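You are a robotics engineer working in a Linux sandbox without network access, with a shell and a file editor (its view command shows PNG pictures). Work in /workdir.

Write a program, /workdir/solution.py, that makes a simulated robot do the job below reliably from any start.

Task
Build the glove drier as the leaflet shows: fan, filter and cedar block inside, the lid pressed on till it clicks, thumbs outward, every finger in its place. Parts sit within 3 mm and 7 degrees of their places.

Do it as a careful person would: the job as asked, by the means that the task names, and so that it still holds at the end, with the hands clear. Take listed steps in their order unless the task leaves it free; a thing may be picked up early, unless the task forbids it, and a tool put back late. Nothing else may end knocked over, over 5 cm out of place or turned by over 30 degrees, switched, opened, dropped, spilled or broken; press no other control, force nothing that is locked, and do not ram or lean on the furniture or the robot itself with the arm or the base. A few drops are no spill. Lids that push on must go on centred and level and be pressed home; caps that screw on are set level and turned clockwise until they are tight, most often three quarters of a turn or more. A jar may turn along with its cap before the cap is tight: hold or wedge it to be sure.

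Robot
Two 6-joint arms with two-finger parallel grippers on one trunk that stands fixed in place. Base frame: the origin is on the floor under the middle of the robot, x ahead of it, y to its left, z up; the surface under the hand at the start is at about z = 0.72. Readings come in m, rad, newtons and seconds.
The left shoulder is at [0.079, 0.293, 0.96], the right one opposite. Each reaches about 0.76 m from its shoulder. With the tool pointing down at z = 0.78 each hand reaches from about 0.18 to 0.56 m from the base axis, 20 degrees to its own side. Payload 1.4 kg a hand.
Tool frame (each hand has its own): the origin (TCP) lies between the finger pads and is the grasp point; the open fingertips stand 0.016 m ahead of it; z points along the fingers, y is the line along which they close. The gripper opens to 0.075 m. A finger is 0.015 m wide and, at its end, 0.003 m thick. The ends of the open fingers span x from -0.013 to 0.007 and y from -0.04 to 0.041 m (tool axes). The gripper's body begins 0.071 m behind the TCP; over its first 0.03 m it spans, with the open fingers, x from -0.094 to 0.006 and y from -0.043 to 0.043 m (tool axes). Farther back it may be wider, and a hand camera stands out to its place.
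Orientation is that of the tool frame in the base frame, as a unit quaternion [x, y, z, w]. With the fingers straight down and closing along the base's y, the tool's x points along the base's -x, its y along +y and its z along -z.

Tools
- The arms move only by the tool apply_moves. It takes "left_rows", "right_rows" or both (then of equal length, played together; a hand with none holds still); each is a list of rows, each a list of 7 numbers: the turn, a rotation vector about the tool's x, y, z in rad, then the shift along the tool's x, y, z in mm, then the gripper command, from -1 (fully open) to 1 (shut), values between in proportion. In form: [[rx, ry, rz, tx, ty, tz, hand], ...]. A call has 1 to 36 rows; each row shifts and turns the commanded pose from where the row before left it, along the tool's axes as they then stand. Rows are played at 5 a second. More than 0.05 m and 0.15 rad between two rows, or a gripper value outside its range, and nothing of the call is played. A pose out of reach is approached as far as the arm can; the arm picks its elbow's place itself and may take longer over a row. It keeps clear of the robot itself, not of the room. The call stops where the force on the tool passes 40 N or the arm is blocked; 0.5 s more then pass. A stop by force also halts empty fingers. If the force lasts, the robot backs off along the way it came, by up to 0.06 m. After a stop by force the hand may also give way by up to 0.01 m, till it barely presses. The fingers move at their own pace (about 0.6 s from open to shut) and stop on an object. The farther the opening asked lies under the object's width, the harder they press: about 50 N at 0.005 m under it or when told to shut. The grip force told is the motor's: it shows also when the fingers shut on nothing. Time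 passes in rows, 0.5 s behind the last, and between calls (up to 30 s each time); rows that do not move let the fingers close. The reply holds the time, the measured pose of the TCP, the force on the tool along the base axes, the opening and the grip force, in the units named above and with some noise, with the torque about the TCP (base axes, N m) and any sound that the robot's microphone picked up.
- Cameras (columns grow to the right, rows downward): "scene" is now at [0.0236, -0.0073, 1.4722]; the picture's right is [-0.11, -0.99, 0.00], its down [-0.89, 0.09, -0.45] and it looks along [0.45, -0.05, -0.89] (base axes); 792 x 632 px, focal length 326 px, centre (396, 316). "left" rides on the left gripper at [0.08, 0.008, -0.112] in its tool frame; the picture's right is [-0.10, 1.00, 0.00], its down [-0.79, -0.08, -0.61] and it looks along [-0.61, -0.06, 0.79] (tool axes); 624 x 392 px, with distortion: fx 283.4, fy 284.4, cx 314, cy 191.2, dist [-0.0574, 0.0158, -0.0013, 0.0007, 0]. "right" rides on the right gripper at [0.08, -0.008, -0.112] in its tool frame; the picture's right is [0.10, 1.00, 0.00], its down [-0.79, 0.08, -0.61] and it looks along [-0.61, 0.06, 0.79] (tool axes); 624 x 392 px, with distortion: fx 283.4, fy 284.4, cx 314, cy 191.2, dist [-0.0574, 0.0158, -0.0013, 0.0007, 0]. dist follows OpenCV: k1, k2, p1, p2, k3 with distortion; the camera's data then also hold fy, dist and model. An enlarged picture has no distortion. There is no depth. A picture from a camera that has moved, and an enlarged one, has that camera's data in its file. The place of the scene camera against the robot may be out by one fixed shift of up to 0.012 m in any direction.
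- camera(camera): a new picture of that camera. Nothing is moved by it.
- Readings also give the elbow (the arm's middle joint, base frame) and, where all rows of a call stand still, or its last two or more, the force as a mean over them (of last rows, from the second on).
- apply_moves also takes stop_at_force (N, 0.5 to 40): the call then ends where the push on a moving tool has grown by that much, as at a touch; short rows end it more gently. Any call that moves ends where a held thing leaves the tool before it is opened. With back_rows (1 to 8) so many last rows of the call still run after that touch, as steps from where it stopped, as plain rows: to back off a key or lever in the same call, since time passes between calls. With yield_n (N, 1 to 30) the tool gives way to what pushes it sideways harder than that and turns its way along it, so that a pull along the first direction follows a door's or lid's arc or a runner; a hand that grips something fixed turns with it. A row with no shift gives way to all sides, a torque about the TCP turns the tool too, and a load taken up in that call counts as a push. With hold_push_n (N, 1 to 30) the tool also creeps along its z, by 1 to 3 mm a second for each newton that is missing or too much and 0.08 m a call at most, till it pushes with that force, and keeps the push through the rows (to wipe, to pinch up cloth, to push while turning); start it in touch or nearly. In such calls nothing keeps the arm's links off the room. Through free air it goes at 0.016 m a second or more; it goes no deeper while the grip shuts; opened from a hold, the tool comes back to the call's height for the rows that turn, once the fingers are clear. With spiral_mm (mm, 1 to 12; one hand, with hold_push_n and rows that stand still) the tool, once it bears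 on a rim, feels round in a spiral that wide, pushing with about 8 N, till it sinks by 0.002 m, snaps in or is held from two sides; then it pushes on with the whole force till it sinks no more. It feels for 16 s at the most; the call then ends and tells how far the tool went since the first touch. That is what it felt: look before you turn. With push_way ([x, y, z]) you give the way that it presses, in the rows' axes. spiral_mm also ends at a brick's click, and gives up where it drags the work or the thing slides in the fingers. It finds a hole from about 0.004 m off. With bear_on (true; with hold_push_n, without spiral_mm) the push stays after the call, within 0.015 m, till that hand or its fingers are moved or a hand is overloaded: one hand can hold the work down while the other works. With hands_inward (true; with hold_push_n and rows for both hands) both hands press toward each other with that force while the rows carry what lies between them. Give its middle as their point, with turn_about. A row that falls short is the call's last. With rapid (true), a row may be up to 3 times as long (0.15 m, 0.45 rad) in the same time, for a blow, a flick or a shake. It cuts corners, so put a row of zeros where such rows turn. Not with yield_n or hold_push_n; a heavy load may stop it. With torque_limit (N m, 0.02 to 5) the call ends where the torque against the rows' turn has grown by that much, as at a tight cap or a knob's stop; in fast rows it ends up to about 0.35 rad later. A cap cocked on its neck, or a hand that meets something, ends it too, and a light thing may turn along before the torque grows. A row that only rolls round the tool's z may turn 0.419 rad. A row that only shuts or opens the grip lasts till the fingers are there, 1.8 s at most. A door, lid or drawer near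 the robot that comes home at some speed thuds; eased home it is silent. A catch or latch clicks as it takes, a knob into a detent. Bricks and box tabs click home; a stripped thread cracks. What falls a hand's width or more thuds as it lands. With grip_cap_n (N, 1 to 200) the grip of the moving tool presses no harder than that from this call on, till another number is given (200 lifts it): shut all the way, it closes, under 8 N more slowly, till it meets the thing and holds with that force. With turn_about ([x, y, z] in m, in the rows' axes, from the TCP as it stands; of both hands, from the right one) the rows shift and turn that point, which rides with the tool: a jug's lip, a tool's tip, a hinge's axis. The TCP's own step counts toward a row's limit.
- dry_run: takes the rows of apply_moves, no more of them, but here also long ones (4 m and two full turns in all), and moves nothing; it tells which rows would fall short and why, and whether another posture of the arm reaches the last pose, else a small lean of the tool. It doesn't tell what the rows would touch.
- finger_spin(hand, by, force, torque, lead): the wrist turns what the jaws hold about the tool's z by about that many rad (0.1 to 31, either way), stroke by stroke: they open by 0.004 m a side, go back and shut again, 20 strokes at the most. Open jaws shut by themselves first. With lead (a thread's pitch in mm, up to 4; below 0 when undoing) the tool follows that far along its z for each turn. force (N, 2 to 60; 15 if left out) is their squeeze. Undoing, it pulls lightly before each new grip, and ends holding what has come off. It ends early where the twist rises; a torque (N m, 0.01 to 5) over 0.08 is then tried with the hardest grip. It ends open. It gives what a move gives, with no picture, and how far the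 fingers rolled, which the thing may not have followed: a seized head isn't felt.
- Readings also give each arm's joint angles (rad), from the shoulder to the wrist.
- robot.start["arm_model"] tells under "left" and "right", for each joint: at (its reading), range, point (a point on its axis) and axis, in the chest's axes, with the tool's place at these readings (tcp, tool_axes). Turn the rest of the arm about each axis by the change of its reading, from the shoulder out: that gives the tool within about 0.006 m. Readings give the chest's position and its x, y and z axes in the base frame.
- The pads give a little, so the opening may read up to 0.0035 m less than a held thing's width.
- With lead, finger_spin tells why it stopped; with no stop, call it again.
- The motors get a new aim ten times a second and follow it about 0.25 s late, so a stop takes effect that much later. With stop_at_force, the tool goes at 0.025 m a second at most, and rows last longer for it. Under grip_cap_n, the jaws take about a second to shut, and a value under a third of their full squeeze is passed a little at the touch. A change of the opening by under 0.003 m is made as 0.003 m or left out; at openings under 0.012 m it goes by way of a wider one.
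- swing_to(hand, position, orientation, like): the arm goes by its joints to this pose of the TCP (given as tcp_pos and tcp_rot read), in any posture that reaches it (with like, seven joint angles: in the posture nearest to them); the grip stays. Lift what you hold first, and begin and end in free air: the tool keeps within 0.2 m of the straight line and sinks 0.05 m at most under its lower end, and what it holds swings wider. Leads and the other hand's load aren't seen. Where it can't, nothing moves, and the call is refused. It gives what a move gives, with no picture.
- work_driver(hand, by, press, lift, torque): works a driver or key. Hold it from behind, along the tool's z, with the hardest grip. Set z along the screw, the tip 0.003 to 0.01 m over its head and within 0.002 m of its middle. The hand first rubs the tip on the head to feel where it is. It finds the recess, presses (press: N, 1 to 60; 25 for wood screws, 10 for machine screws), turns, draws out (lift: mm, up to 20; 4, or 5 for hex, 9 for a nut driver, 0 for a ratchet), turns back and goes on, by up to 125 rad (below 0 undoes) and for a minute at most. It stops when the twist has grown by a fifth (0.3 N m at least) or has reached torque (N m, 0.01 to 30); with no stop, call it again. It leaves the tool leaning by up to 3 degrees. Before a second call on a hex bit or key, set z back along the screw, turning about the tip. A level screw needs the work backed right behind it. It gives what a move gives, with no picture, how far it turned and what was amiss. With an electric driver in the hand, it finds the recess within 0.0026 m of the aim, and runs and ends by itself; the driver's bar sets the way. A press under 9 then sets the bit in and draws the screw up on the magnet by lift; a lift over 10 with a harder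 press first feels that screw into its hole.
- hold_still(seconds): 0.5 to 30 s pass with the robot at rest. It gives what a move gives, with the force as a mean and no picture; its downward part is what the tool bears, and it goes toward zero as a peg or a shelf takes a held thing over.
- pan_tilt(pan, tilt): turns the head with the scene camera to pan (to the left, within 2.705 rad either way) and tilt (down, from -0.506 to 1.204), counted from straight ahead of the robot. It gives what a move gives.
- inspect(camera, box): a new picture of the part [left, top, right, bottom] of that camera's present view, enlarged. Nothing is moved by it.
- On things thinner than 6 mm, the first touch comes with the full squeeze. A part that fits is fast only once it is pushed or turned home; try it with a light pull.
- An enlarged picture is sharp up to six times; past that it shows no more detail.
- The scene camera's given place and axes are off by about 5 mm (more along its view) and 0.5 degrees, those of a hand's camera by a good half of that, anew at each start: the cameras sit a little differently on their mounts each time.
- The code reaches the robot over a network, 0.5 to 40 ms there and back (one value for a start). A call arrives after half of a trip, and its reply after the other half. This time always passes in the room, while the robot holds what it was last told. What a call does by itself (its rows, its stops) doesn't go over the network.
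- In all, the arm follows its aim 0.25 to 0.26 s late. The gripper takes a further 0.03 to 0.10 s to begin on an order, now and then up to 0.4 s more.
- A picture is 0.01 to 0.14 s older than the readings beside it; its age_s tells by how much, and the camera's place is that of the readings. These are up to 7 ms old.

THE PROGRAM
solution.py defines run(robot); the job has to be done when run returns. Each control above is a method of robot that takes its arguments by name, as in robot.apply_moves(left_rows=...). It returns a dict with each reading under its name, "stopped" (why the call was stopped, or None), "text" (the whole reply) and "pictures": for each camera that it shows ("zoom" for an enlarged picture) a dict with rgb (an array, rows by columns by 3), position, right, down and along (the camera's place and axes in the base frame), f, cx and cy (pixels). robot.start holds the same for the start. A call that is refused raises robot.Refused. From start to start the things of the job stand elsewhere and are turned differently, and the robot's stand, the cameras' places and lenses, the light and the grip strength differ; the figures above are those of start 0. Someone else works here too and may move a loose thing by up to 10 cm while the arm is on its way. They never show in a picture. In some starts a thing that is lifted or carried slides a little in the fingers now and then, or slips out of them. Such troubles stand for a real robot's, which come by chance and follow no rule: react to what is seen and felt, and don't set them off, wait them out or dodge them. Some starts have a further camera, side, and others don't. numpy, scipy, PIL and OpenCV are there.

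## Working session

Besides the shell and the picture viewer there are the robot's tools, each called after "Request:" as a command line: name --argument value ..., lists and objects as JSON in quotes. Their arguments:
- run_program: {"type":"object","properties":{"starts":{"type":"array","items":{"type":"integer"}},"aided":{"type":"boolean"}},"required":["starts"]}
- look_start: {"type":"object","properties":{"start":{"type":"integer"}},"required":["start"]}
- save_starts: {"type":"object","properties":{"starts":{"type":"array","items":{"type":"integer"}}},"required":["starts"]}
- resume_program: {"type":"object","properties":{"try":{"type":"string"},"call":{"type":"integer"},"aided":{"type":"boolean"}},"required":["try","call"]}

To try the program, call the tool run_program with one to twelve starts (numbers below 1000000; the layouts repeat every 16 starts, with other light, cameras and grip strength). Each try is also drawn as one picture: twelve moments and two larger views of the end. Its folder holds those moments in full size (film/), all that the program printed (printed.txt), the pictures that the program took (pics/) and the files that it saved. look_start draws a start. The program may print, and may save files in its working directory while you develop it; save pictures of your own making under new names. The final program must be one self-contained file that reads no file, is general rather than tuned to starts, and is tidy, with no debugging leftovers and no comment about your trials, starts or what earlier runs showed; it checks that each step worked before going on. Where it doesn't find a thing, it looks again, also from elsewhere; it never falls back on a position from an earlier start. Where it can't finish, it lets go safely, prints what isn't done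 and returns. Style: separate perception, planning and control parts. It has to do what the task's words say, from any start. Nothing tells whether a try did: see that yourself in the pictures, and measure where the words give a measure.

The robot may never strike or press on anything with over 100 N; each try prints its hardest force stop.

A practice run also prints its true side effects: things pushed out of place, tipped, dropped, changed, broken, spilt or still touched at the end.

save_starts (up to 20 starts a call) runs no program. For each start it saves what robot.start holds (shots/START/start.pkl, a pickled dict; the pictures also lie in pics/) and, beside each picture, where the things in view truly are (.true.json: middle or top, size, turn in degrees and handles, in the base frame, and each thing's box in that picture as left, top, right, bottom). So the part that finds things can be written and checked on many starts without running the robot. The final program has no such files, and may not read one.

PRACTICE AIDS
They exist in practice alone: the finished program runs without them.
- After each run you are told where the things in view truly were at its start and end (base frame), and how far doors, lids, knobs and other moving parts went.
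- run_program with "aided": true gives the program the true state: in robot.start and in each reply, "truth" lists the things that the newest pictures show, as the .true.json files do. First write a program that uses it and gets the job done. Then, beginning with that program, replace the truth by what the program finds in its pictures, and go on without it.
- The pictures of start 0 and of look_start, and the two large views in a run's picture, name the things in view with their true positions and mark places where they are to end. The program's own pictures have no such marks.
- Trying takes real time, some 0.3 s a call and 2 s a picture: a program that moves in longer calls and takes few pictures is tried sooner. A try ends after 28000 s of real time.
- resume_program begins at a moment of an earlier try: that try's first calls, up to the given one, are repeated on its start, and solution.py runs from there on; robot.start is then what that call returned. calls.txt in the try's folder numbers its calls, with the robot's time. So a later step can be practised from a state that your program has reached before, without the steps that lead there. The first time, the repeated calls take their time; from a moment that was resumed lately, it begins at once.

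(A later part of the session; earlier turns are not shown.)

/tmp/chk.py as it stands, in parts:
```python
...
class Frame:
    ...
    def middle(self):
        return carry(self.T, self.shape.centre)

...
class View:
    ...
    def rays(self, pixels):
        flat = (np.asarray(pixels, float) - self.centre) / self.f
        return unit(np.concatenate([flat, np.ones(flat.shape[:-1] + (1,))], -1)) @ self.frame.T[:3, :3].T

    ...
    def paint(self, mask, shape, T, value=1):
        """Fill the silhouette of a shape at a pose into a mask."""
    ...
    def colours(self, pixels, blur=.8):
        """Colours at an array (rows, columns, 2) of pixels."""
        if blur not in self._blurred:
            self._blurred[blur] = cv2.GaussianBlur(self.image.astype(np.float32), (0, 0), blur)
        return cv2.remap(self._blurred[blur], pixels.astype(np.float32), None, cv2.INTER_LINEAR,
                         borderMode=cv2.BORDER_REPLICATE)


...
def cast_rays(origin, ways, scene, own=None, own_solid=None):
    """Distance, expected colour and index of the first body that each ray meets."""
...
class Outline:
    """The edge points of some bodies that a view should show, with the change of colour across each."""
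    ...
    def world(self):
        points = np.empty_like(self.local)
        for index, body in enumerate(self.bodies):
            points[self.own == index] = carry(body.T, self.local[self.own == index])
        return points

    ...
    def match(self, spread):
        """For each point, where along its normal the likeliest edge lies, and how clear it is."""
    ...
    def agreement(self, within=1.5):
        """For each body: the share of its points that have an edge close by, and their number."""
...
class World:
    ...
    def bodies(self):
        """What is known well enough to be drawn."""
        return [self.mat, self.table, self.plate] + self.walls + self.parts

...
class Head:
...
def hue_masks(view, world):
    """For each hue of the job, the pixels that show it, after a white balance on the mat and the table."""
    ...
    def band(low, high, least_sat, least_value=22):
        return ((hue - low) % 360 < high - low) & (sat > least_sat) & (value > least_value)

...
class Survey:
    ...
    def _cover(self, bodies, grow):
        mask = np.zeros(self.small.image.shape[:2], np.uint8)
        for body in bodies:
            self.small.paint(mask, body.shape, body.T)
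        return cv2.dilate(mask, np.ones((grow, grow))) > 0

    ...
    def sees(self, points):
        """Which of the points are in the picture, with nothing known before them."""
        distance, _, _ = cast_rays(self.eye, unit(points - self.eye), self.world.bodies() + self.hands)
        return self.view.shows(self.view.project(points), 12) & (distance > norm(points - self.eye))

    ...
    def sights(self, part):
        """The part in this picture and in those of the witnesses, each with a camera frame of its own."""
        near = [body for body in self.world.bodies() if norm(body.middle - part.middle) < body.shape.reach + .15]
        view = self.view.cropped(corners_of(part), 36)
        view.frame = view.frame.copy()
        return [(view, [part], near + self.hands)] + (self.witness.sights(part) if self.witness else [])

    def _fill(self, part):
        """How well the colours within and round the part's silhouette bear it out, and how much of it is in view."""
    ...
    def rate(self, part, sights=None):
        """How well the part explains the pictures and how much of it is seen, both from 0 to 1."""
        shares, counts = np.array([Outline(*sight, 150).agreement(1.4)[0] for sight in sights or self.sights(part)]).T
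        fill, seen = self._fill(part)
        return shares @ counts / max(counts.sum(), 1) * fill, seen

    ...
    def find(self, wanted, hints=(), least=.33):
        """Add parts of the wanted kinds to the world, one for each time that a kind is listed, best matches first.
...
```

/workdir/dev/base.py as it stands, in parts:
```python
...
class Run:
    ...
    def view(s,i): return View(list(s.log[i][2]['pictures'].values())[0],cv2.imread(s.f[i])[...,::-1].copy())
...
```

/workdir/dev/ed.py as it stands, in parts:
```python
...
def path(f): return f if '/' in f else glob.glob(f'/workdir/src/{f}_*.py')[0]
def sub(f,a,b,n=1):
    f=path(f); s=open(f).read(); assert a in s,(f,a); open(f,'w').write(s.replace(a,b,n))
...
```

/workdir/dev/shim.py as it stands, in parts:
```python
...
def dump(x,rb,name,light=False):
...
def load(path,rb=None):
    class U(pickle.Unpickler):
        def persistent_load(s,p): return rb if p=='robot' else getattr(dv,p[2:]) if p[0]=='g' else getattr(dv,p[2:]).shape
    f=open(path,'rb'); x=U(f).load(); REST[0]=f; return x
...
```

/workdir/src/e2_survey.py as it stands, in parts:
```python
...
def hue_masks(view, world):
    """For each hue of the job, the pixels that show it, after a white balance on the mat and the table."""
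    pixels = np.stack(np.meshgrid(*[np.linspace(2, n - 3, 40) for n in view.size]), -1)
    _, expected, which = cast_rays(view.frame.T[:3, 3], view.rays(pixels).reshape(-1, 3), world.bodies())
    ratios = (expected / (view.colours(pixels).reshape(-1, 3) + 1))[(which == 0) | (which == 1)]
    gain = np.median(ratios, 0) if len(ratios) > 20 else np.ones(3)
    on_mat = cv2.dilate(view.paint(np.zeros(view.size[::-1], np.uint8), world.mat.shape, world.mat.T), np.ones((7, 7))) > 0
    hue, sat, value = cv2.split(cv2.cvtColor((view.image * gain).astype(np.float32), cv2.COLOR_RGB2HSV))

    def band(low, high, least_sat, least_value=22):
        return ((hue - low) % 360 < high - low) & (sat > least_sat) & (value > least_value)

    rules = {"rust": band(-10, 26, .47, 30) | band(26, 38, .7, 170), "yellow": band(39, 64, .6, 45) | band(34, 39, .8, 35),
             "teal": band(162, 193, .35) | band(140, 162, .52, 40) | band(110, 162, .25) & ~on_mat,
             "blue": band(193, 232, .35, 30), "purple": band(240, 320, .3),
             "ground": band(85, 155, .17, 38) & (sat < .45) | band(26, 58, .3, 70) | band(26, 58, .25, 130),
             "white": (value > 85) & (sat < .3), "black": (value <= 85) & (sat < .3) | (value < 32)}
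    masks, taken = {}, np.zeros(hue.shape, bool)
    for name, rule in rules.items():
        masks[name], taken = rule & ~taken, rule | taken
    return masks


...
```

View /tmp/a.jpg

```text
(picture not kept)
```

```bash
cd /workdir; cat src/e3_looks.py; grep -n "paint" src/a_geometry.py; sed -n '/^class Solid/,/^class Frame/p' src/a_geometry.py | head -130
```

```text
# ======================================================================================
# Perception: looking through a hand's camera
# ======================================================================================

def locate_eye(arm, views):
    """Find where the camera sits on the gripper, from views of the fingers with their openings."""
    sights = []
    for view, width in views:
        fingers = [Frame(shift(0, side * width / 2, 0), arm.tool, shape) for side, shape in zip((1, -1), FINGERS)]
        sights.append((view, fingers, fingers + [arm.body]))
    prior = Prior(arm.eye, 3 * MM, .004, arm.tool.T[:3, :3])
    search(sights, prior, grid((7 * MM, .7 * MM), (7 * MM, .7 * MM), (6 * MM, 1.5 * MM), 0, 0, 0), 1.5)
    fit(sights, [prior], (5, 3, 2, 1.5))


def in_hand_prior(arm, loose=1.):
    """The held part can slide along the pads and turn between them more easily than it can do anything else."""
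    place, angle = np.array([1.5 * loose, min(.7 * loose, 1), 1.5 * loose]), np.array([min(loose, 2), 2.5 * loose, min(loose, 2)])
    return Prior(arm.held, place * MM, angle * DEG, arm.tool.T[:3, :3], inv(arm.held.local)[:3, 3])


def seated_prior(seat):
    """The base may slide, and what is built on it may rock a little in its seat."""
    if seat.holder is None:
        return Prior(seat.part, (MM, MM, .1 * MM), (.02 * DEG, .02 * DEG, .4 * DEG))
    prior = Prior(seat.part, .4 * MM, (.1 if seat.kind.large else 1) * DEG, pivot=np.zeros(3))
    prior.mean = seat.local @ prior.handle
    return prior


def drier_priors(seat):
    """For the part in a seat and those under it."""
    return [seated_prior(seat)] + (drier_priors(seat.holder) if seat.holder else [])


def refind_load(arm, sights, others, leeway):
    """Search for the held part in the fingers, where it may have slid or turned, unless it is about where it was.

    The less `leeway` it is thought to have had since it was last seen, the better another pose has to fit.
    """
    part, before, toll = arm.held, arm.held.local, .07 * 1.5 * MM / leeway
    sights, downhill, found = [(view, [part], scene) for view, _, scene in sights], unit(-arm.tool.T[2, :3] * [1, 0, 1]), []

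    def attempt(start, toll, reach=0., swing=0.):
        part.local = start
        prior = in_hand_prior(arm, max(reach / (2 * MM), 2 if toll else 1))
        if reach:
            search(sights[::2], prior, grid((reach, 1.5 * MM), 0, (reach, 1.5 * MM), 0, (swing, 3 * DEG), 0), 2.5)
        fit(sights, [prior], (6, 3, 1.5), 120)
        part.keep_spin(before)
        seen, sought = support(sights)
        pinched = part.shape.distance(carry(inv(part.local), box(3 * MM, 0, (-5 * MM, 13 * MM)))).min() < 3 * MM
        if not found or pinched and others.gaps(carry(arm.tool.T, arm.load())[None], 0., 0.)[0] > -3 * MM:
            found.append((seen / max(sought, .8 * found[0][2] if found else 1) - toll, part.local if toll else before, sought))
        return max(found, key=lambda entry: entry[0])[:2]

    merit, best = attempt(before, 0)
    for slide in np.r_[-9:-4:4.5, 4.5:32:4.5] * MM if merit < .9 - 2 * toll else ():
        merit, best = attempt(shift(*downhill * slide) @ before, toll + abs(slide))
    for reach, swing, enough in ((12 * MM, 15 * DEG, .8), (24 * MM, 48 * DEG, .65)):
        if merit < enough:
            merit, best = attempt(best, toll + 3 * reach, reach, swing)
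    part.local = best


def check_ends(part, sights):
    """Turn a finger tube end for end if that fits the pictures clearly better."""
    before, sights = part.local, [(view, [part], scene) for view, _, scene in sights]
    seen, sought = support(sights)
    if seen < .85 * sought:
        part.T = part.turned_over(Y)
        prior, turned = Prior(part, (MM, MM, 12 * MM), 1.5 * DEG, part.T[:3, :3]), part.local
        search(sights, prior, grid(0, 0, (.02, .001), 0, 0, 0), 1.5)
        fit(sights, [prior], (4, 2.5, 1.3), 120)
        part.keep_spin(turned)
        seen_then, sought_then = support(sights)
        if seen_then / max(sought_then, .8 * sought) < max(seen / sought + .08, .55):
            part.local = before


def look(world, arm, focus=None, priors=(), head=None, unheeded=None):
    """Fit the tool's pose, and the frames of the priors, to new pictures, and teach the arm's calibration.

    The points of `focus` are also seen enlarged, by the hand's camera and by the `head`. The edges of the `unheeded`
    part and of all in it are left out. Gives, for each other body, the share of its edges that were found and their number.
    """
    free, wide = [prior.frame for prior in priors], arm.picture()
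    scene = world.bodies() + arm.hand()
    traced = [world.mat] + [part for part in world.parts if part in free or not (part.doubtful or part.hangs_from(unheeded))]
    sights, priors = [(wide, traced, scene)], list(priors)
    if focus is not None:
        sights.append((arm.picture(focus), traced, scene))
    if head:
        sights.append((head.picture(focus), traced, scene + arm.limbs))
        priors.append(Prior(sights[-1][0].frame, .8 * MM, .02 * DEG))
    if arm.held in free:
        load = priors[free.index(arm.held)]
        refind_load(arm, sights, Obstacles(world.in_the_way(but=arm.held)), load.sigma[0])
        load.mean = arm.held.local @ load.handle
    spins = {part: part.local for part in free if part in world.parts}
    tool = Prior.from_covariance(arm.tool, arm.model.covariance())
    doubt = tool.sigma[3:].max() + tool.sigma[:3].max() / .25
    if doubt > .02:
        reach, eye = min(2.5 * doubt, .16), Prior(arm.tool, .01, doubt, arm.eye.T[:3, :3], arm.eye.local[:3, 3])
        search([(wide, [body for body in traced if body is not arm.held], scene)], eye,
               grid(0, 0, 0, (reach, .012), (reach, .012), (reach * .7, .03)), 3.)
        fit(sights[:1], [tool], (6, 6, 5), 100)
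    fit(sights[:1], [tool, *priors], (5, 3), 100)
    covariance = fit(sights, [tool, *priors], (5, 3, 2, 1.3), 160)
    for part, before in spins.items():
        part.keep_spin(before)
        if part.kind in TUBES and part is not arm.held:
            check_ends(part, sights[1:])
    found = np.array([Outline(*sight, 160).agreement(1.3 * np.sqrt(sight[0].f / wide.f)) for sight in sights[:2]])
    counts = found[..., 1].sum(0)
    shares = found.prod(-1).sum(0) / np.maximum(counts, 1)
    if shares @ counts > .5 * counts.sum():
        arm.model.learn(arm.tool.T, covariance[:6, :6])
    arm.tool.T = arm.model.pose(arm.q)
    return dict(zip(traced, zip(shares, counts)))
127:    `traced` solids lend their edges to pose fitting; `paint` is a flat mark with no bulk.
130:    def __init__(self, points, colour, radius=0., traced=True, paint=False):
132:        self.colour, self.radius, self.traced, self.paint = np.array(colour, float), radius * MM, traced, paint
165:        self.bulk = [s for s in solids if not s.paint]
194:            depth[:, [s.paint for s in self.solids]] = 1
class Solid:
    """The convex hull of points given in mm, with edges rounded by `radius` mm.

    `traced` solids lend their edges to pose fitting; `paint` is a flat mark with no bulk.
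    """

    def __init__(self, points, colour, radius=0., traced=True, paint=False):
        points = np.array(points, float) * MM
        self.colour, self.radius, self.traced, self.paint = np.array(colour, float), radius * MM, traced, paint
        self.planes, self.edges = hull_faces(points)
        self.corners = points[ConvexHull(points).vertices]
        self.normals = self.planes[:, :3]
        if radius:
            core = HalfspaceIntersection(self.planes + [0, 0, 0, self.radius], self.corners.mean(0))
            planes, self.edges = hull_faces(np.unique(core.intersections.round(10), axis=0))
            self.normals = planes[:, :3]


def box(x, y, z):
    """Corners of a box; a single number stands for a range from minus to plus that."""
    return np.array(list(itertools.product(*[(-r, r) if np.isscalar(r) else r for r in (x, y, z)])), float)


def lathe(profile, at=(0, 0), sides=24):
    """Points of a body turned about a vertical axis, from (radius, height) pairs."""
    angles = (np.arange(sides) + .5) * 2 * np.pi / sides
    grow = 2 / (1 + np.cos(np.pi / sides))
    return np.array([(at[0] + r * grow * np.cos(a), at[1] + r * grow * np.sin(a), z)
                     for r, z in profile for a in angles])


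def slab(outline, x):
    """Points of an outline in (y, z), drawn out along x."""
    return np.array([(side, y, z) for side in ((-x, x) if np.isscalar(x) else x) for y, z in outline], float)


class Shape:
    """A union of convex solids, with points along its edges and over its skin."""

    def __init__(self, solids, step=1.5 * MM):
        self.solids = solids
        self.bulk = [s for s in solids if not s.paint]
        self.planes = np.vstack([s.planes for s in solids])
        self.starts = np.cumsum([0] + [len(s.planes) for s in solids[:-1]])
        self.owner = np.repeat(np.arange(len(solids)), [len(s.planes) for s in solids])
        self.colours = np.array([s.colour for s in solids])
        self.corners = np.vstack([s.corners for s in solids])
        self.low, self.high = self.corners.min(0), self.corners.max(0)
        self.centre = (self.low + self.high) / 2
        self.reach = norm(self.corners - self.centre).max()
        self._sample_edges(step)
        self._skins = {}

    def _sample_edges(self, step):
        rows = [np.zeros((0, 14))]
        for index, solid in enumerate(self.solids):
            for a, b, f, g in solid.edges if solid.traced else ():
                length = norm(b - a)
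                count = int(np.clip(round(length / step), 1, 120))
                if length > .2 * MM:
                    along = a + (b - a) * (np.arange(count)[:, None] + .5) / count
                    rest = np.r_[(b - a) / length, solid.normals[f], solid.normals[g], solid.radius, index]
                    rows.append(np.c_[along, np.tile(rest, (count, 1))])
        rows = np.vstack(rows)
        points, normals, radius, index = rows[:, :3], rows[:, 6:12].reshape(-1, 2, 3), rows[:, 12], rows[:, 13].astype(int)
        bare = np.zeros((len(rows), 2), bool)
        for k in (0, 1):
            inward = -unit(normals[:, 1 - k] - normals[:, k] * (normals[:, 0] * normals[:, 1]).sum(1)[:, None])
            depth = self.depths(points + normals[:, k] * (radius[:, None] + .05 * MM) + inward * .2 * MM)
            depth[np.arange(len(rows)), index] = 1
            depth[:, [s.paint for s in self.solids]] = 1
            bare[:, k] = depth.min(1) > 0
        keep = bare.any(1)
        self.edge_points, self.edge_ways, self.edge_normals = points[keep], rows[keep, 3:6], normals[keep]
        self.edge_radius, self.edge_solid, self.edge_bare = radius[keep], index[keep], bare[keep]

    def depths(self, points):
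        """For each point and solid, a lower bound of the distance (negative inside)."""
        return np.maximum.reduceat(points @ self.planes[:, :3].T + self.planes[:, 3], self.starts, axis=1)

    def distance(self, points):
        return self.depths(points).min(1)

    def cast(self, origin, ways, skip):
        """Where rays first meet a solid other than `skip`: distance, solid and face normal."""
        height = (self.planes[:, :3] @ origin + self.planes[:, 3]).astype(np.float32)
        slope = (ways @ self.planes[:, :3].T).astype(np.float32)
        with np.errstate(divide="ignore", invalid="ignore"):
            t = -height / slope
        entry = np.where(slope < 0, t, np.float32(-9))
        enter = np.maximum.reduceat(entry, self.starts, axis=1)
        leave = np.minimum.reduceat(np.where(slope < 0, np.float32(9), t), self.starts, axis=1)
        enter[~((enter < leave) & (enter > 0)) | (skip[:, None] == np.arange(len(self.solids)))] = np.inf
        solid = enter.argmin(1)
        face = np.where(self.owner == solid[:, None], entry, -np.inf).argmax(1)
        return enter.min(1), solid, self.planes[face, :3]

    def skin(self, spacing):
        """Points about `spacing` apart that cover the surface, corners included."""
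        if spacing not in self._skins:
            points = []
            for solid in self.bulk:
                for a, b, c in solid.corners[ConvexHull(solid.corners).simplices]:
                    n = int(np.ceil(max(norm(b - a), norm(c - a), norm(c - b)) / spacing * 1.5))
                    i, j = np.triu_indices(n + 1)
                    points.append(a + np.outer(i / n, b - a) + np.outer(1 - j / n, c - a))
            points = np.vstack(points)
            points = points[self.distance(points) > -.3 * MM]
            points = points[np.argsort(-norm(points - self.centre))]
            self._skins[spacing] = points[np.unique(np.floor(points / spacing), axis=0, return_index=True)[1]]
        return self._skins[spacing]


class Frame:
```

```bash
cd /workdir; cat dev/lk.py | head -50; ls dev | tr '\n' ' '
```

```text
# offline looks: Look(path).run()
import sys; sys.path.insert(0,'/workdir/dev')
from shim import *
import shim
class Look:
        s.path=path; s.world,s.arm,s.focus,s.priors,s.head,s.seat=load(path); s.pics,s.truth,s.c1,s.c2=pickle.load(REST[0])
        s.d=path.split('/lk/')[0].removesuffix('/re'); s.tag=s.d.split('/')[-1].replace('_start','.')+'/'+path[-7:-4]
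        s.arm.limbs[-1]=Frame(None,s.arm.eye,CAMERA)
        s.part=s.priors[0].frame if s.priors else None; s.held=s.part is not None and s.part is s.arm.held
    def run(s):
        num=sorted({int(f.split('/')[-1].split('_')[0]) for f in glob.glob(s.d+'/pics/*.png')}); it=iter(s.pics); s.views=[]
        def nxt(frame):
            k,f,c=next(it); s.views.append(View(cv2.imread(f'{s.d}/pics/{num[k]:03d}_zoom.png')[...,::-1].copy(),f,c,frame)); return s.views[-1]
        s.arm.picture=lambda *a:nxt(s.arm.eye)
        if s.head: s.head.picture=lambda *a:nxt(s.head.frame.copy())
        s.before=s.part.T if s.part else None
        s.r=ORIG[dv,'look'](s.world,s.arm,s.focus,s.priors,s.head); return s
    def true(s,p):
        c=[t for t in s.truth or [] if TK.get(t['name']) is p.kind]
        t=c and min(c,key=lambda t:norm(t['centre']-p.middle)); return t if t and norm(t['centre']-p.middle)<.04 else None
    def err(s):
        "middle error relative to the base, and tilt error"
        b=s.world.all_of(BASE)[0]; tb,t=s.true(b),s.true(s.part)
        if not (t and tb): return None
        off=b.middle-tb['centre']; off[2]=0
        return s.part.middle-t['centre']-off, np.arccos(min(s.part.T[2,2],1))/DEG-t.get('tilt',0)
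    def draw(s,k,sc=1,only=False): return draw(s.views[k],[s.part] if only else [s.world.mat]+s.world.parts,s.world.bodies()+s.arm.hand()+s.arm.limbs,s=sc,most=160)
def looks(*pats):
    for p in pats:
        for f in sorted(glob.glob(f'/workdir/runs/{p}/lk/*.pkl')+glob.glob(f'/workdir/runs/{p}/re/lk/*.pkl')): yield Look(f)
def one(tag):
    r,n=tag.split('/'); r=r.replace('.','_start'); return Look((glob.glob(f'/workdir/runs/{r}/lk/{n}.pkl')+glob.glob(f'/workdir/runs/{r}/re/lk/{n}.pkl'))[0])
D.json __pycache__ ba.py base.py blk.py build.sh c1.py calls.py dr.py ds.sh dv.py ed.py fl.py inject.py jl.py jt.py jw.py k1.py k2.py kin6.pkl le.py lk.py mk.sh mv.py o1.py oor.py p1.py p2.py p3.py p4.py pall.sh pic.py pshapes.py r1.py replay.py rf.py rf2.py rf3.py s1.py s2.py shim.py slide.py slips.py slips2.py sm.sh sol_insert.py st1.py t1.py t2.py t3.py t4.py t5.py t6.py t7.py t8.py tr.sh v.py vw.py w1.py yaw.py 
```

```bash
cd /workdir; ls runs/*/ov/*.pkl | sed 's/_start.*//' | uniq -c; ls runs/*/pics -d | sed 's/_start.*//' | uniq -c; cat > /tmp/t2.py <<'E'
import sys; sys.path.insert(0,'/workdir/dev')
from shim import *
for f in ['039_start127/ov/138c','038_start111/ov/131c','039_start124/ov/023c','039_start129/ov/117c','039_start127/ov/137s']:
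    sv,missing,seats,k,truth=load(f'/workdir/runs/{f}.pkl')
    known=list(sv.world.parts); k['least']=.1
    sv.find(missing,**k)
    for p in sv.world.parts:
        if p in known: continue
        print(f,p.name,round(p.merit,2),'fill',np.round(sv._fill(p),2))
        for sight in sv.sights(p):
            o=Outline(*sight,150); _,off,cl=o.match(2.5)
            ring=~o.rim&(o.local[:,2]>.02)
            print('   px/mm',round(np.median(o.pixels_per_m)/1e3,2),'n',len(o),'ring',ring.sum(),'found',(cl[ring]>0).mean().round(2),'off',np.percentile(np.abs(off[ring&(cl>0)]),(10,50,90)).round(2) if (ring&(cl>0)).any() else '', 'rim off',np.percentile(np.abs(off[o.rim&(cl>0)]),(10,50,90)).round(2),'ag',np.round(o.agreement(1.4)[0],2))
E
python3 /tmp/t2.py
```

```text
     53 runs/028
     36 runs/033
     63 runs/034
     48 runs/036
     78 runs/037
    187 runs/038
    103 runs/039
      1 runs/002
      1 runs/003
      3 runs/004
      1 runs/005
      1 runs/006
      1 runs/007
      1 runs/008
      1 runs/009
      1 runs/010
      1 runs/011
      1 runs/012
      1 runs/013
      1 runs/014
      1 runs/015
      1 runs/016
      1 runs/017
      1 runs/018
      6 runs/019
      4 runs/035
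      1 runs/038
     12 runs/039
039_start127/ov/138c thumb 0.33 fill [0.46 1.  ]
   px/mm 1.8 n 150 ring 0 found nan off  rim off [0.22 0.45 2.1 ] ag [  0.69 150.  ]
   px/mm 1.37 n 150 ring 0 found nan off  rim off [0.21 1.22 2.76] ag [  0.58 150.  ]
038_start111/ov/131c thumb 0.42 fill [0.58 1.  ]
   px/mm 1.8 n 150 ring 0 found nan off  rim off [0.18 1.92 3.37] ag [  0.73 150.  ]
   px/mm 1.33 n 150 ring 0 found nan off  rim off [0.14 0.9  2.39] ag [  0.8 150. ]
039_start124/ov/023c thumb 0.4 fill [0.64 1.  ]
   px/mm 1.74 n 150 ring 0 found nan off  rim off [0.16 1.26 3.43] ag [  0.73 150.  ]
   px/mm 1.74 n 150 ring 0 found nan off  rim off [0.17 1.47 2.97] ag [  0.59 150.  ]
   px/mm 1.08 n 150 ring 0 found nan off  rim off [0.23 0.8  1.57] ag [  0.86 150.  ]
039_start129/ov/117c medium finger 0.62 fill [0.97 1.  ]
   px/mm 1.95 n 150 ring 0 found nan off  rim off [0.19 0.52 1.77] ag [  0.68 150.  ]
   px/mm 1.93 n 150 ring 0 found nan off  rim off [0.09 0.65 3.09] ag [  0.61 150.  ]
   px/mm 1.22 n 150 ring 0 found nan off  rim off [0.14 0.87 4.45] ag [  0.58 150.  ]
039_start127/ov/137s thumb 0.36 fill [0.48 1.  ]
   px/mm 1.37 n 150 ring 0 found nan off  rim off [0.12 0.53 2.58] ag [  0.81 150.  ]/tmp/t2.py:13: RuntimeWarning: Mean of empty slice.
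  print('   px/mm',round(np.median(o.pixels_per_m)/1e3,2),'n',len(o),'ring',ring.sum(),'found',(cl[ring]>0).mean().round(2),'off',np.percentile(np.abs(off[ring&(cl>0)]),(10,50,90)).round(2) if (ring&(cl>0)).any() else '', 'rim off',np.percentile(np.abs(off[o.rim&(cl>0)]),(10,50,90)).round(2),'ag',np.round(o.agreement(1.4)[0],2))
numpy/_core/_methods.py:144: RuntimeWarning: invalid value encountered in scalar divide
  ret = ret.dtype.type(ret / rcount)
```

```bash
cd /workdir; cat > /tmp/t3.py <<'E'
import sys; sys.path.insert(0,'/workdir/dev')
from shim import *
import glob
def hsv(view,world):
    pixels = np.stack(np.meshgrid(*[np.linspace(2, n - 3, 40) for n in view.size]), -1)
    _, expected, which = cast_rays(view.frame.T[:3, 3], view.rays(pixels).reshape(-1, 3), world.bodies())
    ratios = (expected / (view.colours(pixels).reshape(-1, 3) + 1))[(which == 0) | (which == 1)]
    gain = np.median(ratios, 0) if len(ratios) > 20 else np.ones(3)
    return cv2.cvtColor((view.image * gain).astype(np.float32), cv2.COLOR_RGB2HSV),gain
out=[]
for f in sorted(glob.glob('/workdir/runs/03[6-9]*/ov/*.pkl')):
    try: sv,missing,seats,k,truth=load(f)
    except Exception as e: continue
    w=sv.world
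    if THUMB in missing and len(missing)<3:
        try: k['least']=.25; sv.find([THUMB],**k)
        except Exception as e: print(f,e); continue
    H,gain=hsv(sv.small,w); th=[]
    for p in w.parts:
        if p.kind is THUMB:
            m=cv2.erode(sv.small.paint(np.zeros(H.shape[:2],np.uint8),p.shape,p.T),np.ones((3,3)))>0
            m&=~sv.hidden
            if m.sum()>30 and sv.sees(p.middle[None]+[0,0,.035]).all() and Outline(*sv.sights(p)[0],150).agreement(2)[0][0]>.6: th.append((abs(p.T[2,2])<.5,H[m]))
    tab=(cv2.erode(sv._cover([w.table],1).astype(np.uint8),np.ones((5,5)))>0)&~sv._cover([w.mat]+w.parts+w.clutter,7)&~sv.hidden
    out.append((f[14:],sv.witness is not None,th,H[tab][::7],gain))
pickle.dump(out,open('/tmp/hsv.pkl','wb')); print(len(out))
E
time python3 /tmp/t3.py
```

```text
416
real	2m59.579s
user	2m55.549s
sys	0m7.459s
```

```bash
cd /workdir; cat > /tmp/t4.py <<'E'
import pickle,numpy as np,cv2
out=pickle.load(open('/tmp/hsv.pkl','rb'))
def hist(P,w=None):
    h=(P[:,0]+20)%360-20
    return np.histogram2d(P[:,1],h,bins=(np.linspace(0,1,51),np.arange(-5,56)))[0]
ims=[]
for wit in (False,True):
    ly=[t for f,w,th,tab,g in out if w==wit for l,t in th if l]; st=[t for f,w,th,tab,g in out if w==wit for l,t in th if not l]; tb=[tab for f,w,th,tab,g in out if w==wit and len(tab)>200]
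    print(wit,len(ly),len(st),len(tb))
    Hs=[sum(hist(t)/len(t) for t in S) for S in (ly,st,tb)]
    im=np.stack([np.clip(np.log10(H/H.sum()+1e-9)+5,0,3.5)/3.5*255 for H in (Hs[2],Hs[1],Hs[0])],-1).astype(np.uint8)[::-1]
    im=cv2.resize(im,None,fx=12,fy=12,interpolation=0)
    for h in range(0,56,5): cv2.putText(im,str(h),((h+5)*12,595),0,.4,(255,255,255)); cv2.line(im,((h+5)*12,0),((h+5)*12,580),(70,70,70))
    for s in range(1,10): cv2.putText(im,f'.{s}',(0,600-s*60),0,.4,(255,255,255)); cv2.line(im,(20,600-s*60),(720,600-s*60),(70,70,70))
    ims.append(im)
cv2.imwrite('/tmp/a.png',np.hstack(ims))
E
python3 /tmp/t4.py
```

```text
False 22 103 63
True 31 40 320
```

View /tmp/a.png

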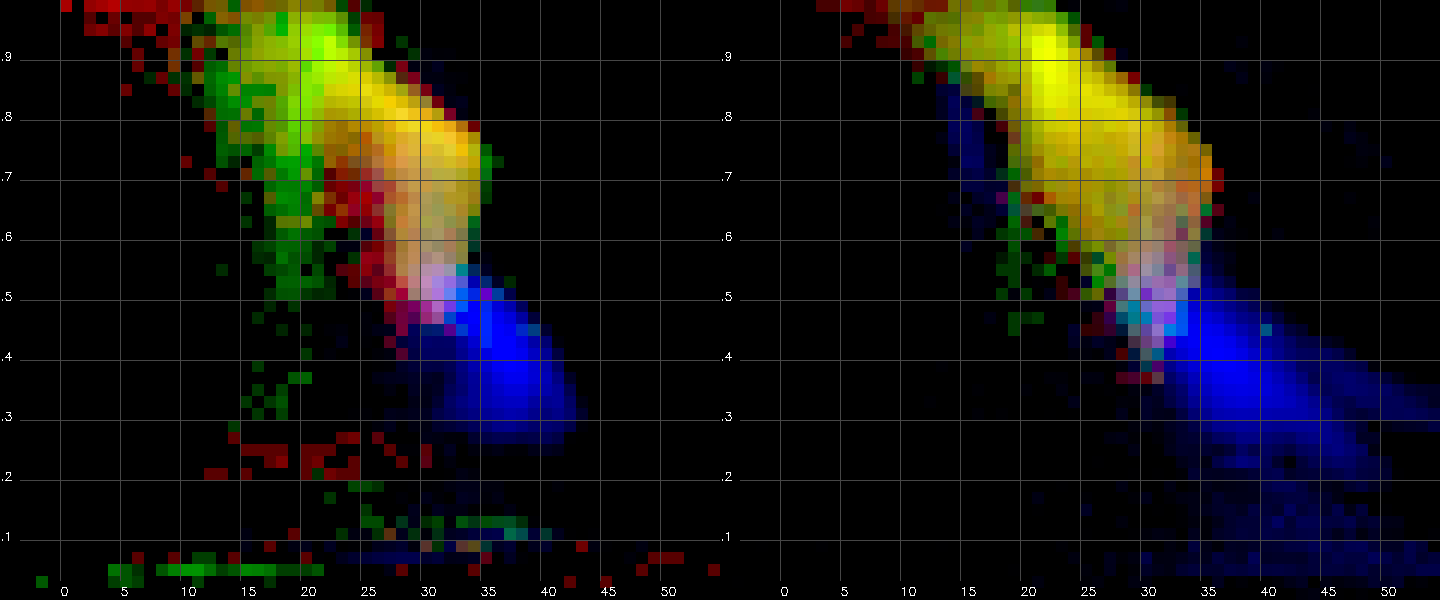

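```bash
cd /workdir; cat > /tmp/t4.py <<'E'
import pickle,numpy as np,cv2
out=pickle.load(open('/tmp/hsv.pkl','rb'))
def hist(P,w=None):
    P=P[(P[:,0]>26)&(P[:,0]<36)]
    return np.histogram2d(P[:,1],P[:,2],bins=(np.linspace(0,1,51),np.arange(0,305,5)))[0]
ims=[]
for wit in (False,True):
    ly=[t for f,w,th,tab,g in out if w==wit for l,t in th if l]; st=[t for f,w,th,tab,g in out if w==wit for l,t in th if not l]; tb=[tab for f,w,th,tab,g in out if w==wit and len(tab)>200]
    Hs=[sum(hist(t)/len(t) for t in S)/len(S) for S in (ly,st,tb)]
    im=np.stack([np.clip(np.log10(H+1e-9)+5.5,0,3.5)/3.5*255 for H in (Hs[2],Hs[1],Hs[0])],-1).astype(np.uint8)[::-1]
    im=cv2.resize(im,None,fx=12,fy=12,interpolation=0)
    for h in range(0,300,25): cv2.putText(im,str(h),(h//5*12,595),0,.4,(255,255,255)); cv2.line(im,(h//5*12,0),(h//5*12,580),(70,70,70))
    for s in range(1,10): cv2.putText(im,f'.{s}',(0,600-s*60),0,.4,(255,255,255)); cv2.line(im,(20,600-s*60),(720,600-s*60),(70,70,70))
    ims.append(im)
cv2.imwrite('/tmp/a.png',np.hstack(ims))
E
python3 /tmp/t4.py
```

```text
(no output)
```

View /tmp/a.png

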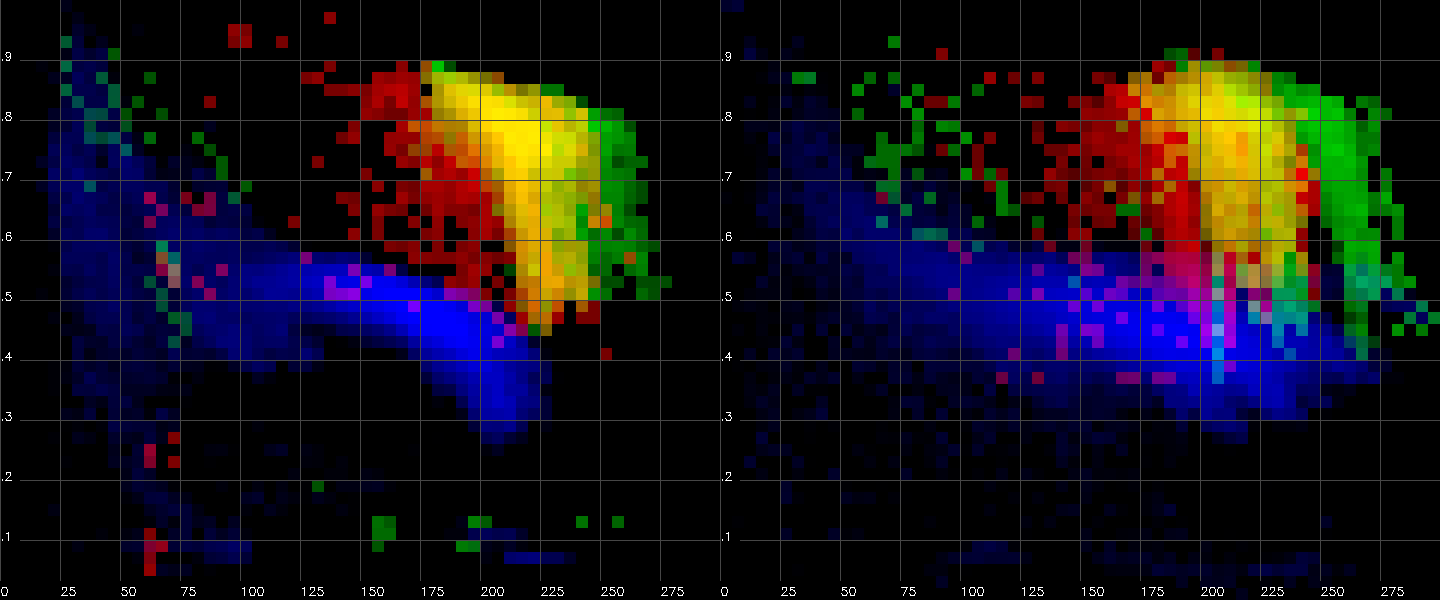

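```bash
cd /workdir; cat dev/ed.py; cat dev/dv.py | head -30; cp -r src /tmp/src_039; python3 - <<'E'
import sys; sys.path.insert(0,'dev'); from ed import *
sub('e2','band(26, 38, .7, 170)','band(26, 37, .58, 165)')
E
cat > /tmp/t5.py <<'E'
import sys; sys.path.insert(0,'/workdir/dev')
from shim import *
import glob,collections
R=collections.defaultdict(list); fs=sorted(glob.glob('/workdir/runs/03[89]*/ov/*.pkl'))
for f in fs[int(sys.argv[1])::2]:
    sv,missing,seats,k,truth=load(f); w=sv.world
    sv.hues=hue_masks(sv.small,w); sv._maps={}
    wit=sv.witness
    while wit: wit.hues=hue_masks(wit.small,w); wit._maps={}; wit=wit.witness
    known=list(w.parts)
    if len(missing)<4:
        k['least']=.2; sv.find(missing,**k)
    for p in w.parts:
        if p.kind.large or p.parent is not None: continue
        if p in known and sv.witness: continue
        fill,seen=sv._fill(p)
        if seen>.8: R[p.name,bool(sv.witness),abs(p.T[2,2])<.6].append((fill,sv.rate(p)[0]/max(fill,.01),f[14:]))
pickle.dump(dict(R),open(f'/tmp/fill{sys.argv[1]}.pkl','wb'))
E
(python3 /tmp/t5.py 0 & python3 /tmp/t5.py 1; wait); cat > /tmp/t6.py <<'E'
import pickle,numpy as np,collections
R=collections.defaultdict(list)
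for k in (0,1):
    for key,v in pickle.load(open(f'/tmp/fill{k}.pkl','rb')).items(): R[key]+=v
for key in sorted(R):
    a=np.array([v[:2] for v in R[key]]); print(key[0],'close' if key[1] else 'over','lying' if key[2] else 'up',len(a),'fill',np.percentile(a[:,0],(0,10,50)).round(2),'edges',np.percentile(a[:,1],(0,10,50)).round(2),'rate',np.percentile(a.prod(1),(0,10,50)).round(2),min(R[key],key=lambda v:v[0]*v[1])[2])
E
python3 /tmp/t6.py
```

```text
import glob
def path(f): return f if '/' in f else glob.glob(f'/workdir/src/{f}_*.py')[0]
def sub(f,a,b,n=1):
    f=path(f); s=open(f).read(); assert a in s,(f,a); open(f,'w').write(s.replace(a,b,n))
def between(f,a,b,new):
    "replace from marker a up to (not including) marker b"
    f=path(f); s=open(f).read(); i=s.index(a); j=s.index(b,i) if b else len(s); open(f,'w').write(s[:i]+new+s[j:])
# dev helper: exec the src modules into one namespace, plus drawing helpers
import glob,pickle,json,time,sys
sys.path.insert(0,'/workdir/dev')
import base as B
for _f in sorted(glob.glob('/workdir/src/*.py')): exec(compile(open(_f).read(),_f,'exec'))
np.set_printoptions(precision=4,suppress=True,linewidth=170)
show=B.show
def conv(v): return View(v.img,v.f,v.c,Frame(v.T.copy()))
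def draw(view,bodies,scene,s=1,gamma=.75,most=400,img=None):
    im=(255*(view.image/255.)**gamma).astype(np.uint8) if img is None else img
    if s!=1 and img is None: im=cv2.resize(im,None,fx=s,fy=s,interpolation=cv2.INTER_CUBIC if s>1 else cv2.INTER_AREA)
    o=Outline(view,bodies,scene,most)
    if len(o):
        _,off,cl=o.match(1.5)
        for p,a,c in zip(view.project(o.world()),off,cl):
            cv2.circle(im,tuple((((p+.5)*s-.5)*16).round().astype(int)),14,(0,255,0) if c>0 and abs(a)<1.5 else (255,0,0),-1,cv2.LINE_AA,4)
    return im
def sheet(ims,cols,w=None):
    H=max(i.shape[0] for i in ims); W=max(i.shape[1] for i in ims)
    ims=[np.pad(i,((0,H-i.shape[0]),(0,W-i.shape[1]),(0,0))) for i in ims]; ims+=[ims[0]*0]*(-len(ims)%cols)
    im=np.vstack([np.hstack(ims[k:k+cols]) for k in range(0,len(ims),cols)])
    return im if w is None else cv2.resize(im,None,fx=w/im.shape[1],fy=w/im.shape[1],interpolation=cv2.INTER_AREA)
KIND={'glove drier base':'base','fan wheel':'fan','air filter':'filter','cedar block':'cedar','wrist tube':'wrist','drier palm':'palm','little finger tube':'little','medium finger tube':'medium','long finger tube':'long','thumb tube':'thumb'}
def truth(s): return json.load(open(f'/workdir/shots/{s}/pics/000_scene.true.json'))['things']
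cedar block over up 6 fill [0.99 1.   1.  ] edges [0.87 0.92 0.98] rate [0.87 0.92 0.98] 039_start130/ov/011s.pkl
cedar block close up 9 fill [0.98 0.99 0.99] edges [0.73 0.77 0.95] rate [0.72 0.76 0.94] 038_start123/ov/009c.pkl
fan over up 7 fill [0.87 0.93 0.97] edges [0.74 0.75 0.85] rate [0.72 0.73 0.82] 039_start124/ov/021s.pkl
fan close up 3 fill [0.94 0.94 0.94] edges [0.77 0.78 0.83] rate [0.77 0.77 0.79] 039_start124/ov/013c.pkl
filter over up 8 fill [1. 1. 1.] edges [0.84 0.85 0.91] rate [0.84 0.85 0.91] 039_start132/ov/013s.pkl
filter over lying 1 fill [1. 1. 1.] edges [0.89 0.89 0.89] rate [0.89 0.89 0.89] 039_start131/ov/013s.pkl
filter close up 4 fill [1. 1. 1.] edges [0.81 0.82 0.87] rate [0.81 0.82 0.87] 039_start126/ov/009c.pkl
filter close lying 1 fill [1. 1. 1.] edges [0.82 0.82 0.82] rate [0.82 0.82 0.82] 039_start131/ov/010c.pkl
little finger over up 35 fill [0.88 0.91 0.96] edges [0.85 0.86 0.88] rate [0.78 0.82 0.85] 039_start135/ov/026s.pkl
little finger over lying 3 fill [0.55 0.61 0.85] edges [0.81 0.81 0.81] rate [0.46 0.51 0.7 ] 038_start122/ov/166s.pkl
little finger close up 6 fill [0.97 0.98 1.  ] edges [0.83 0.84 0.87] rate [0.83 0.84 0.86] 039_start132/ov/009c.pkl
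little finger close lying 5 fill [0.73 0.79 0.98] edges [0.62 0.65 0.73] rate [0.51 0.55 0.64] 038_start122/ov/167c.pkl
long finger over up 55 fill [1. 1. 1.] edges [0.81 0.87 0.89] rate [0.81 0.87 0.89] 038_start113/ov/014s.pkl
long finger close up 6 fill [1. 1. 1.] edges [0.78 0.79 0.83] rate [0.78 0.79 0.83] 039_start129/ov/012c.pkl
medium finger over up 77 fill [0.85 0.92 0.99] edges [0.08 0.62 0.88] rate [0.07 0.57 0.87] 039_start132/ov/087s.pkl
medium finger over lying 13 fill [0.91 0.93 0.99] edges [0.49 0.53 0.7 ] rate [0.46 0.49 0.68] 038_start119/ov/160s.pkl
medium finger close up 28 fill [0.82 0.84 0.98] edges [0.39 0.54 0.64] rate [0.39 0.52 0.63] 038_start119/ov/161c.pkl
medium finger close lying 12 fill [0.96 0.97 1.  ] edges [0.47 0.58 0.71] rate [0.47 0.56 0.7 ] 039_start119/ov/164c.pkl
palm over up 18 fill [0.8  0.84 0.95] edges [0.81 0.83 0.88] rate [0.68 0.69 0.83] 038_start116/ov/050s.pkl
palm over lying 14 fill [0.89 0.9  0.93] edges [0.63 0.64 0.71] rate [0.56 0.58 0.66] 039_start131/ov/108s.pkl
palm close up 11 fill [0.82 0.82 1.  ] edges [0.75 0.75 0.86] rate [0.61 0.66 0.81] 038_start109/ov/015c.pkl
palm close lying 14 fill [0.88 0.91 0.99] edges [0.55 0.64 0.76] rate [0.55 0.62 0.7 ] 038_start116/ov/011c.pkl
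thumb over up 31 fill [0.83 0.95 0.98] edges [0.14 0.8  0.85] rate [0.11 0.77 0.83] 039_start131/ov/108s.pkl
thumb over lying 11 fill [0.71 0.71 0.93] edges [0.69 0.77 0.81] rate [0.56 0.57 0.68] 039_start135/ov/130s.pkl
thumb close up 12 fill [0.96 0.97 1.  ] edges [0.45 0.46 0.79] rate [0.44 0.45 0.79] 039_start131/ov/014c.pkl
thumb close lying 22 fill [0.69 0.78 1.  ] edges [0.53 0.6  0.7 ] rate [0.44 0.5  0.66] 039_start127/ov/138c.pkl
wrist tube over up 24 fill [0.86 0.89 0.94] edges [0.64 0.67 0.81] rate [0.62 0.64 0.74] 039_start131/ov/013s.pkl
wrist tube close up 18 fill [0.87 0.88 0.92] edges [0.58 0.62 0.7 ] rate [0.53 0.55 0.66] 039_start127/ov/014c.pkl
```

```bash
cd /workdir; grep -h -B1 "isn't seen where it was" runs/03[4-9]*/log.txt | grep -v '^--' | paste - - | grep -v 'the drier' | sed 's/   \[[0-9]*\] tool [^ ]* //' | cut -c1-170; echo; grep -h -A2 '^==' runs/03[6-9]*/log.txt | grep '^   \[' | awk '{split($6,a,"/"); print a[1]}' | sort -n | awk '{v[NR]=$1} END{for(i=1;i<=45;i++) printf "%s ",v[i]; print "of",NR}'
```

```text
ag 0.45 0.06/320 d 1.6/0.0  	!! t=274 fan: the fan isn't seen where it was
ag 0.40 0.06/320 d 2.0/0.0  	!! t=365 fan: the fan isn't seen where it was
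ag 0.54 0.28/320 d 5.9/0.0  e-t[-4.8 -2.5 -0.0] y-32.0 t0	!! t=796 fan: the fan isn't seen where it was
ag 0.68 0.06/320 d 2.6/1.2  	!! t=517 left wrist tube: the wrist tube isn't seen where it was
ag 0.56 0.00/292 d 4.5/1.5  	!! t=293 cedar block: the cedar block isn't seen where it was
ag 0.59 0.08/320 d 1.4/0.1  	!! t=775 lid: the lid isn't seen where it was
ag 0.62 0.06/320 d 2.2/1.7  	!! t=557 lid: the lid isn't seen where it was
ag 0.53 0.12/320 d 1.7/0.2  e-t[-11.0 10.7 15.0] y-82.0 t76	!! t=1190 right ring finger: the medium finger isn't seen where it was
ag 0.41 0.03/320 d 4.9/0.6  	!! t=238 cedar block: the thumb isn't seen where it was
ag 0.57 0.39/320 d 0.6/0.1  e-t[-0.2 0.4 -0.1] y180.0 t0	!! t=923 left ring finger: the medium finger isn't seen where it was
ag 0.55 0.31/292 d 0.9/0.2  e-t[-1.1 1.0 -0.1] y180.0 t0	!! t=965 left ring finger: the medium finger isn't seen where it was
ag 0.60 0.39/320 d 0.8/0.2  e-t[-1.3 1.0 -0.1] y180.0 t0	!! t=1010 left ring finger: the medium finger isn't seen where it was
ag 0.45 0.10/320 d 4.4/0.6  e-t[26.4 -11.9 0.5] y120.0 t90	!! t=889 right palm: the palm isn't seen where it was
ag 0.61 0.01/292 d 1.1/0.4  	!! t=312 cedar block: the cedar block isn't seen where it was

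0.00 0.01 0.03 0.06 0.06 0.06 0.08 0.10 0.12 0.28 0.31 0.39 0.39 0.42 0.42 0.43 0.46 0.46 0.46 0.46 0.47 0.48 0.48 0.48 0.48 0.48 0.49 0.49 0.49 0.50 0.50 0.50 0.50 0.50 0.51 0.51 0.51 0.53 0.53 0.53 0.54 0.54 0.54 0.55 0.56 of 1669
```

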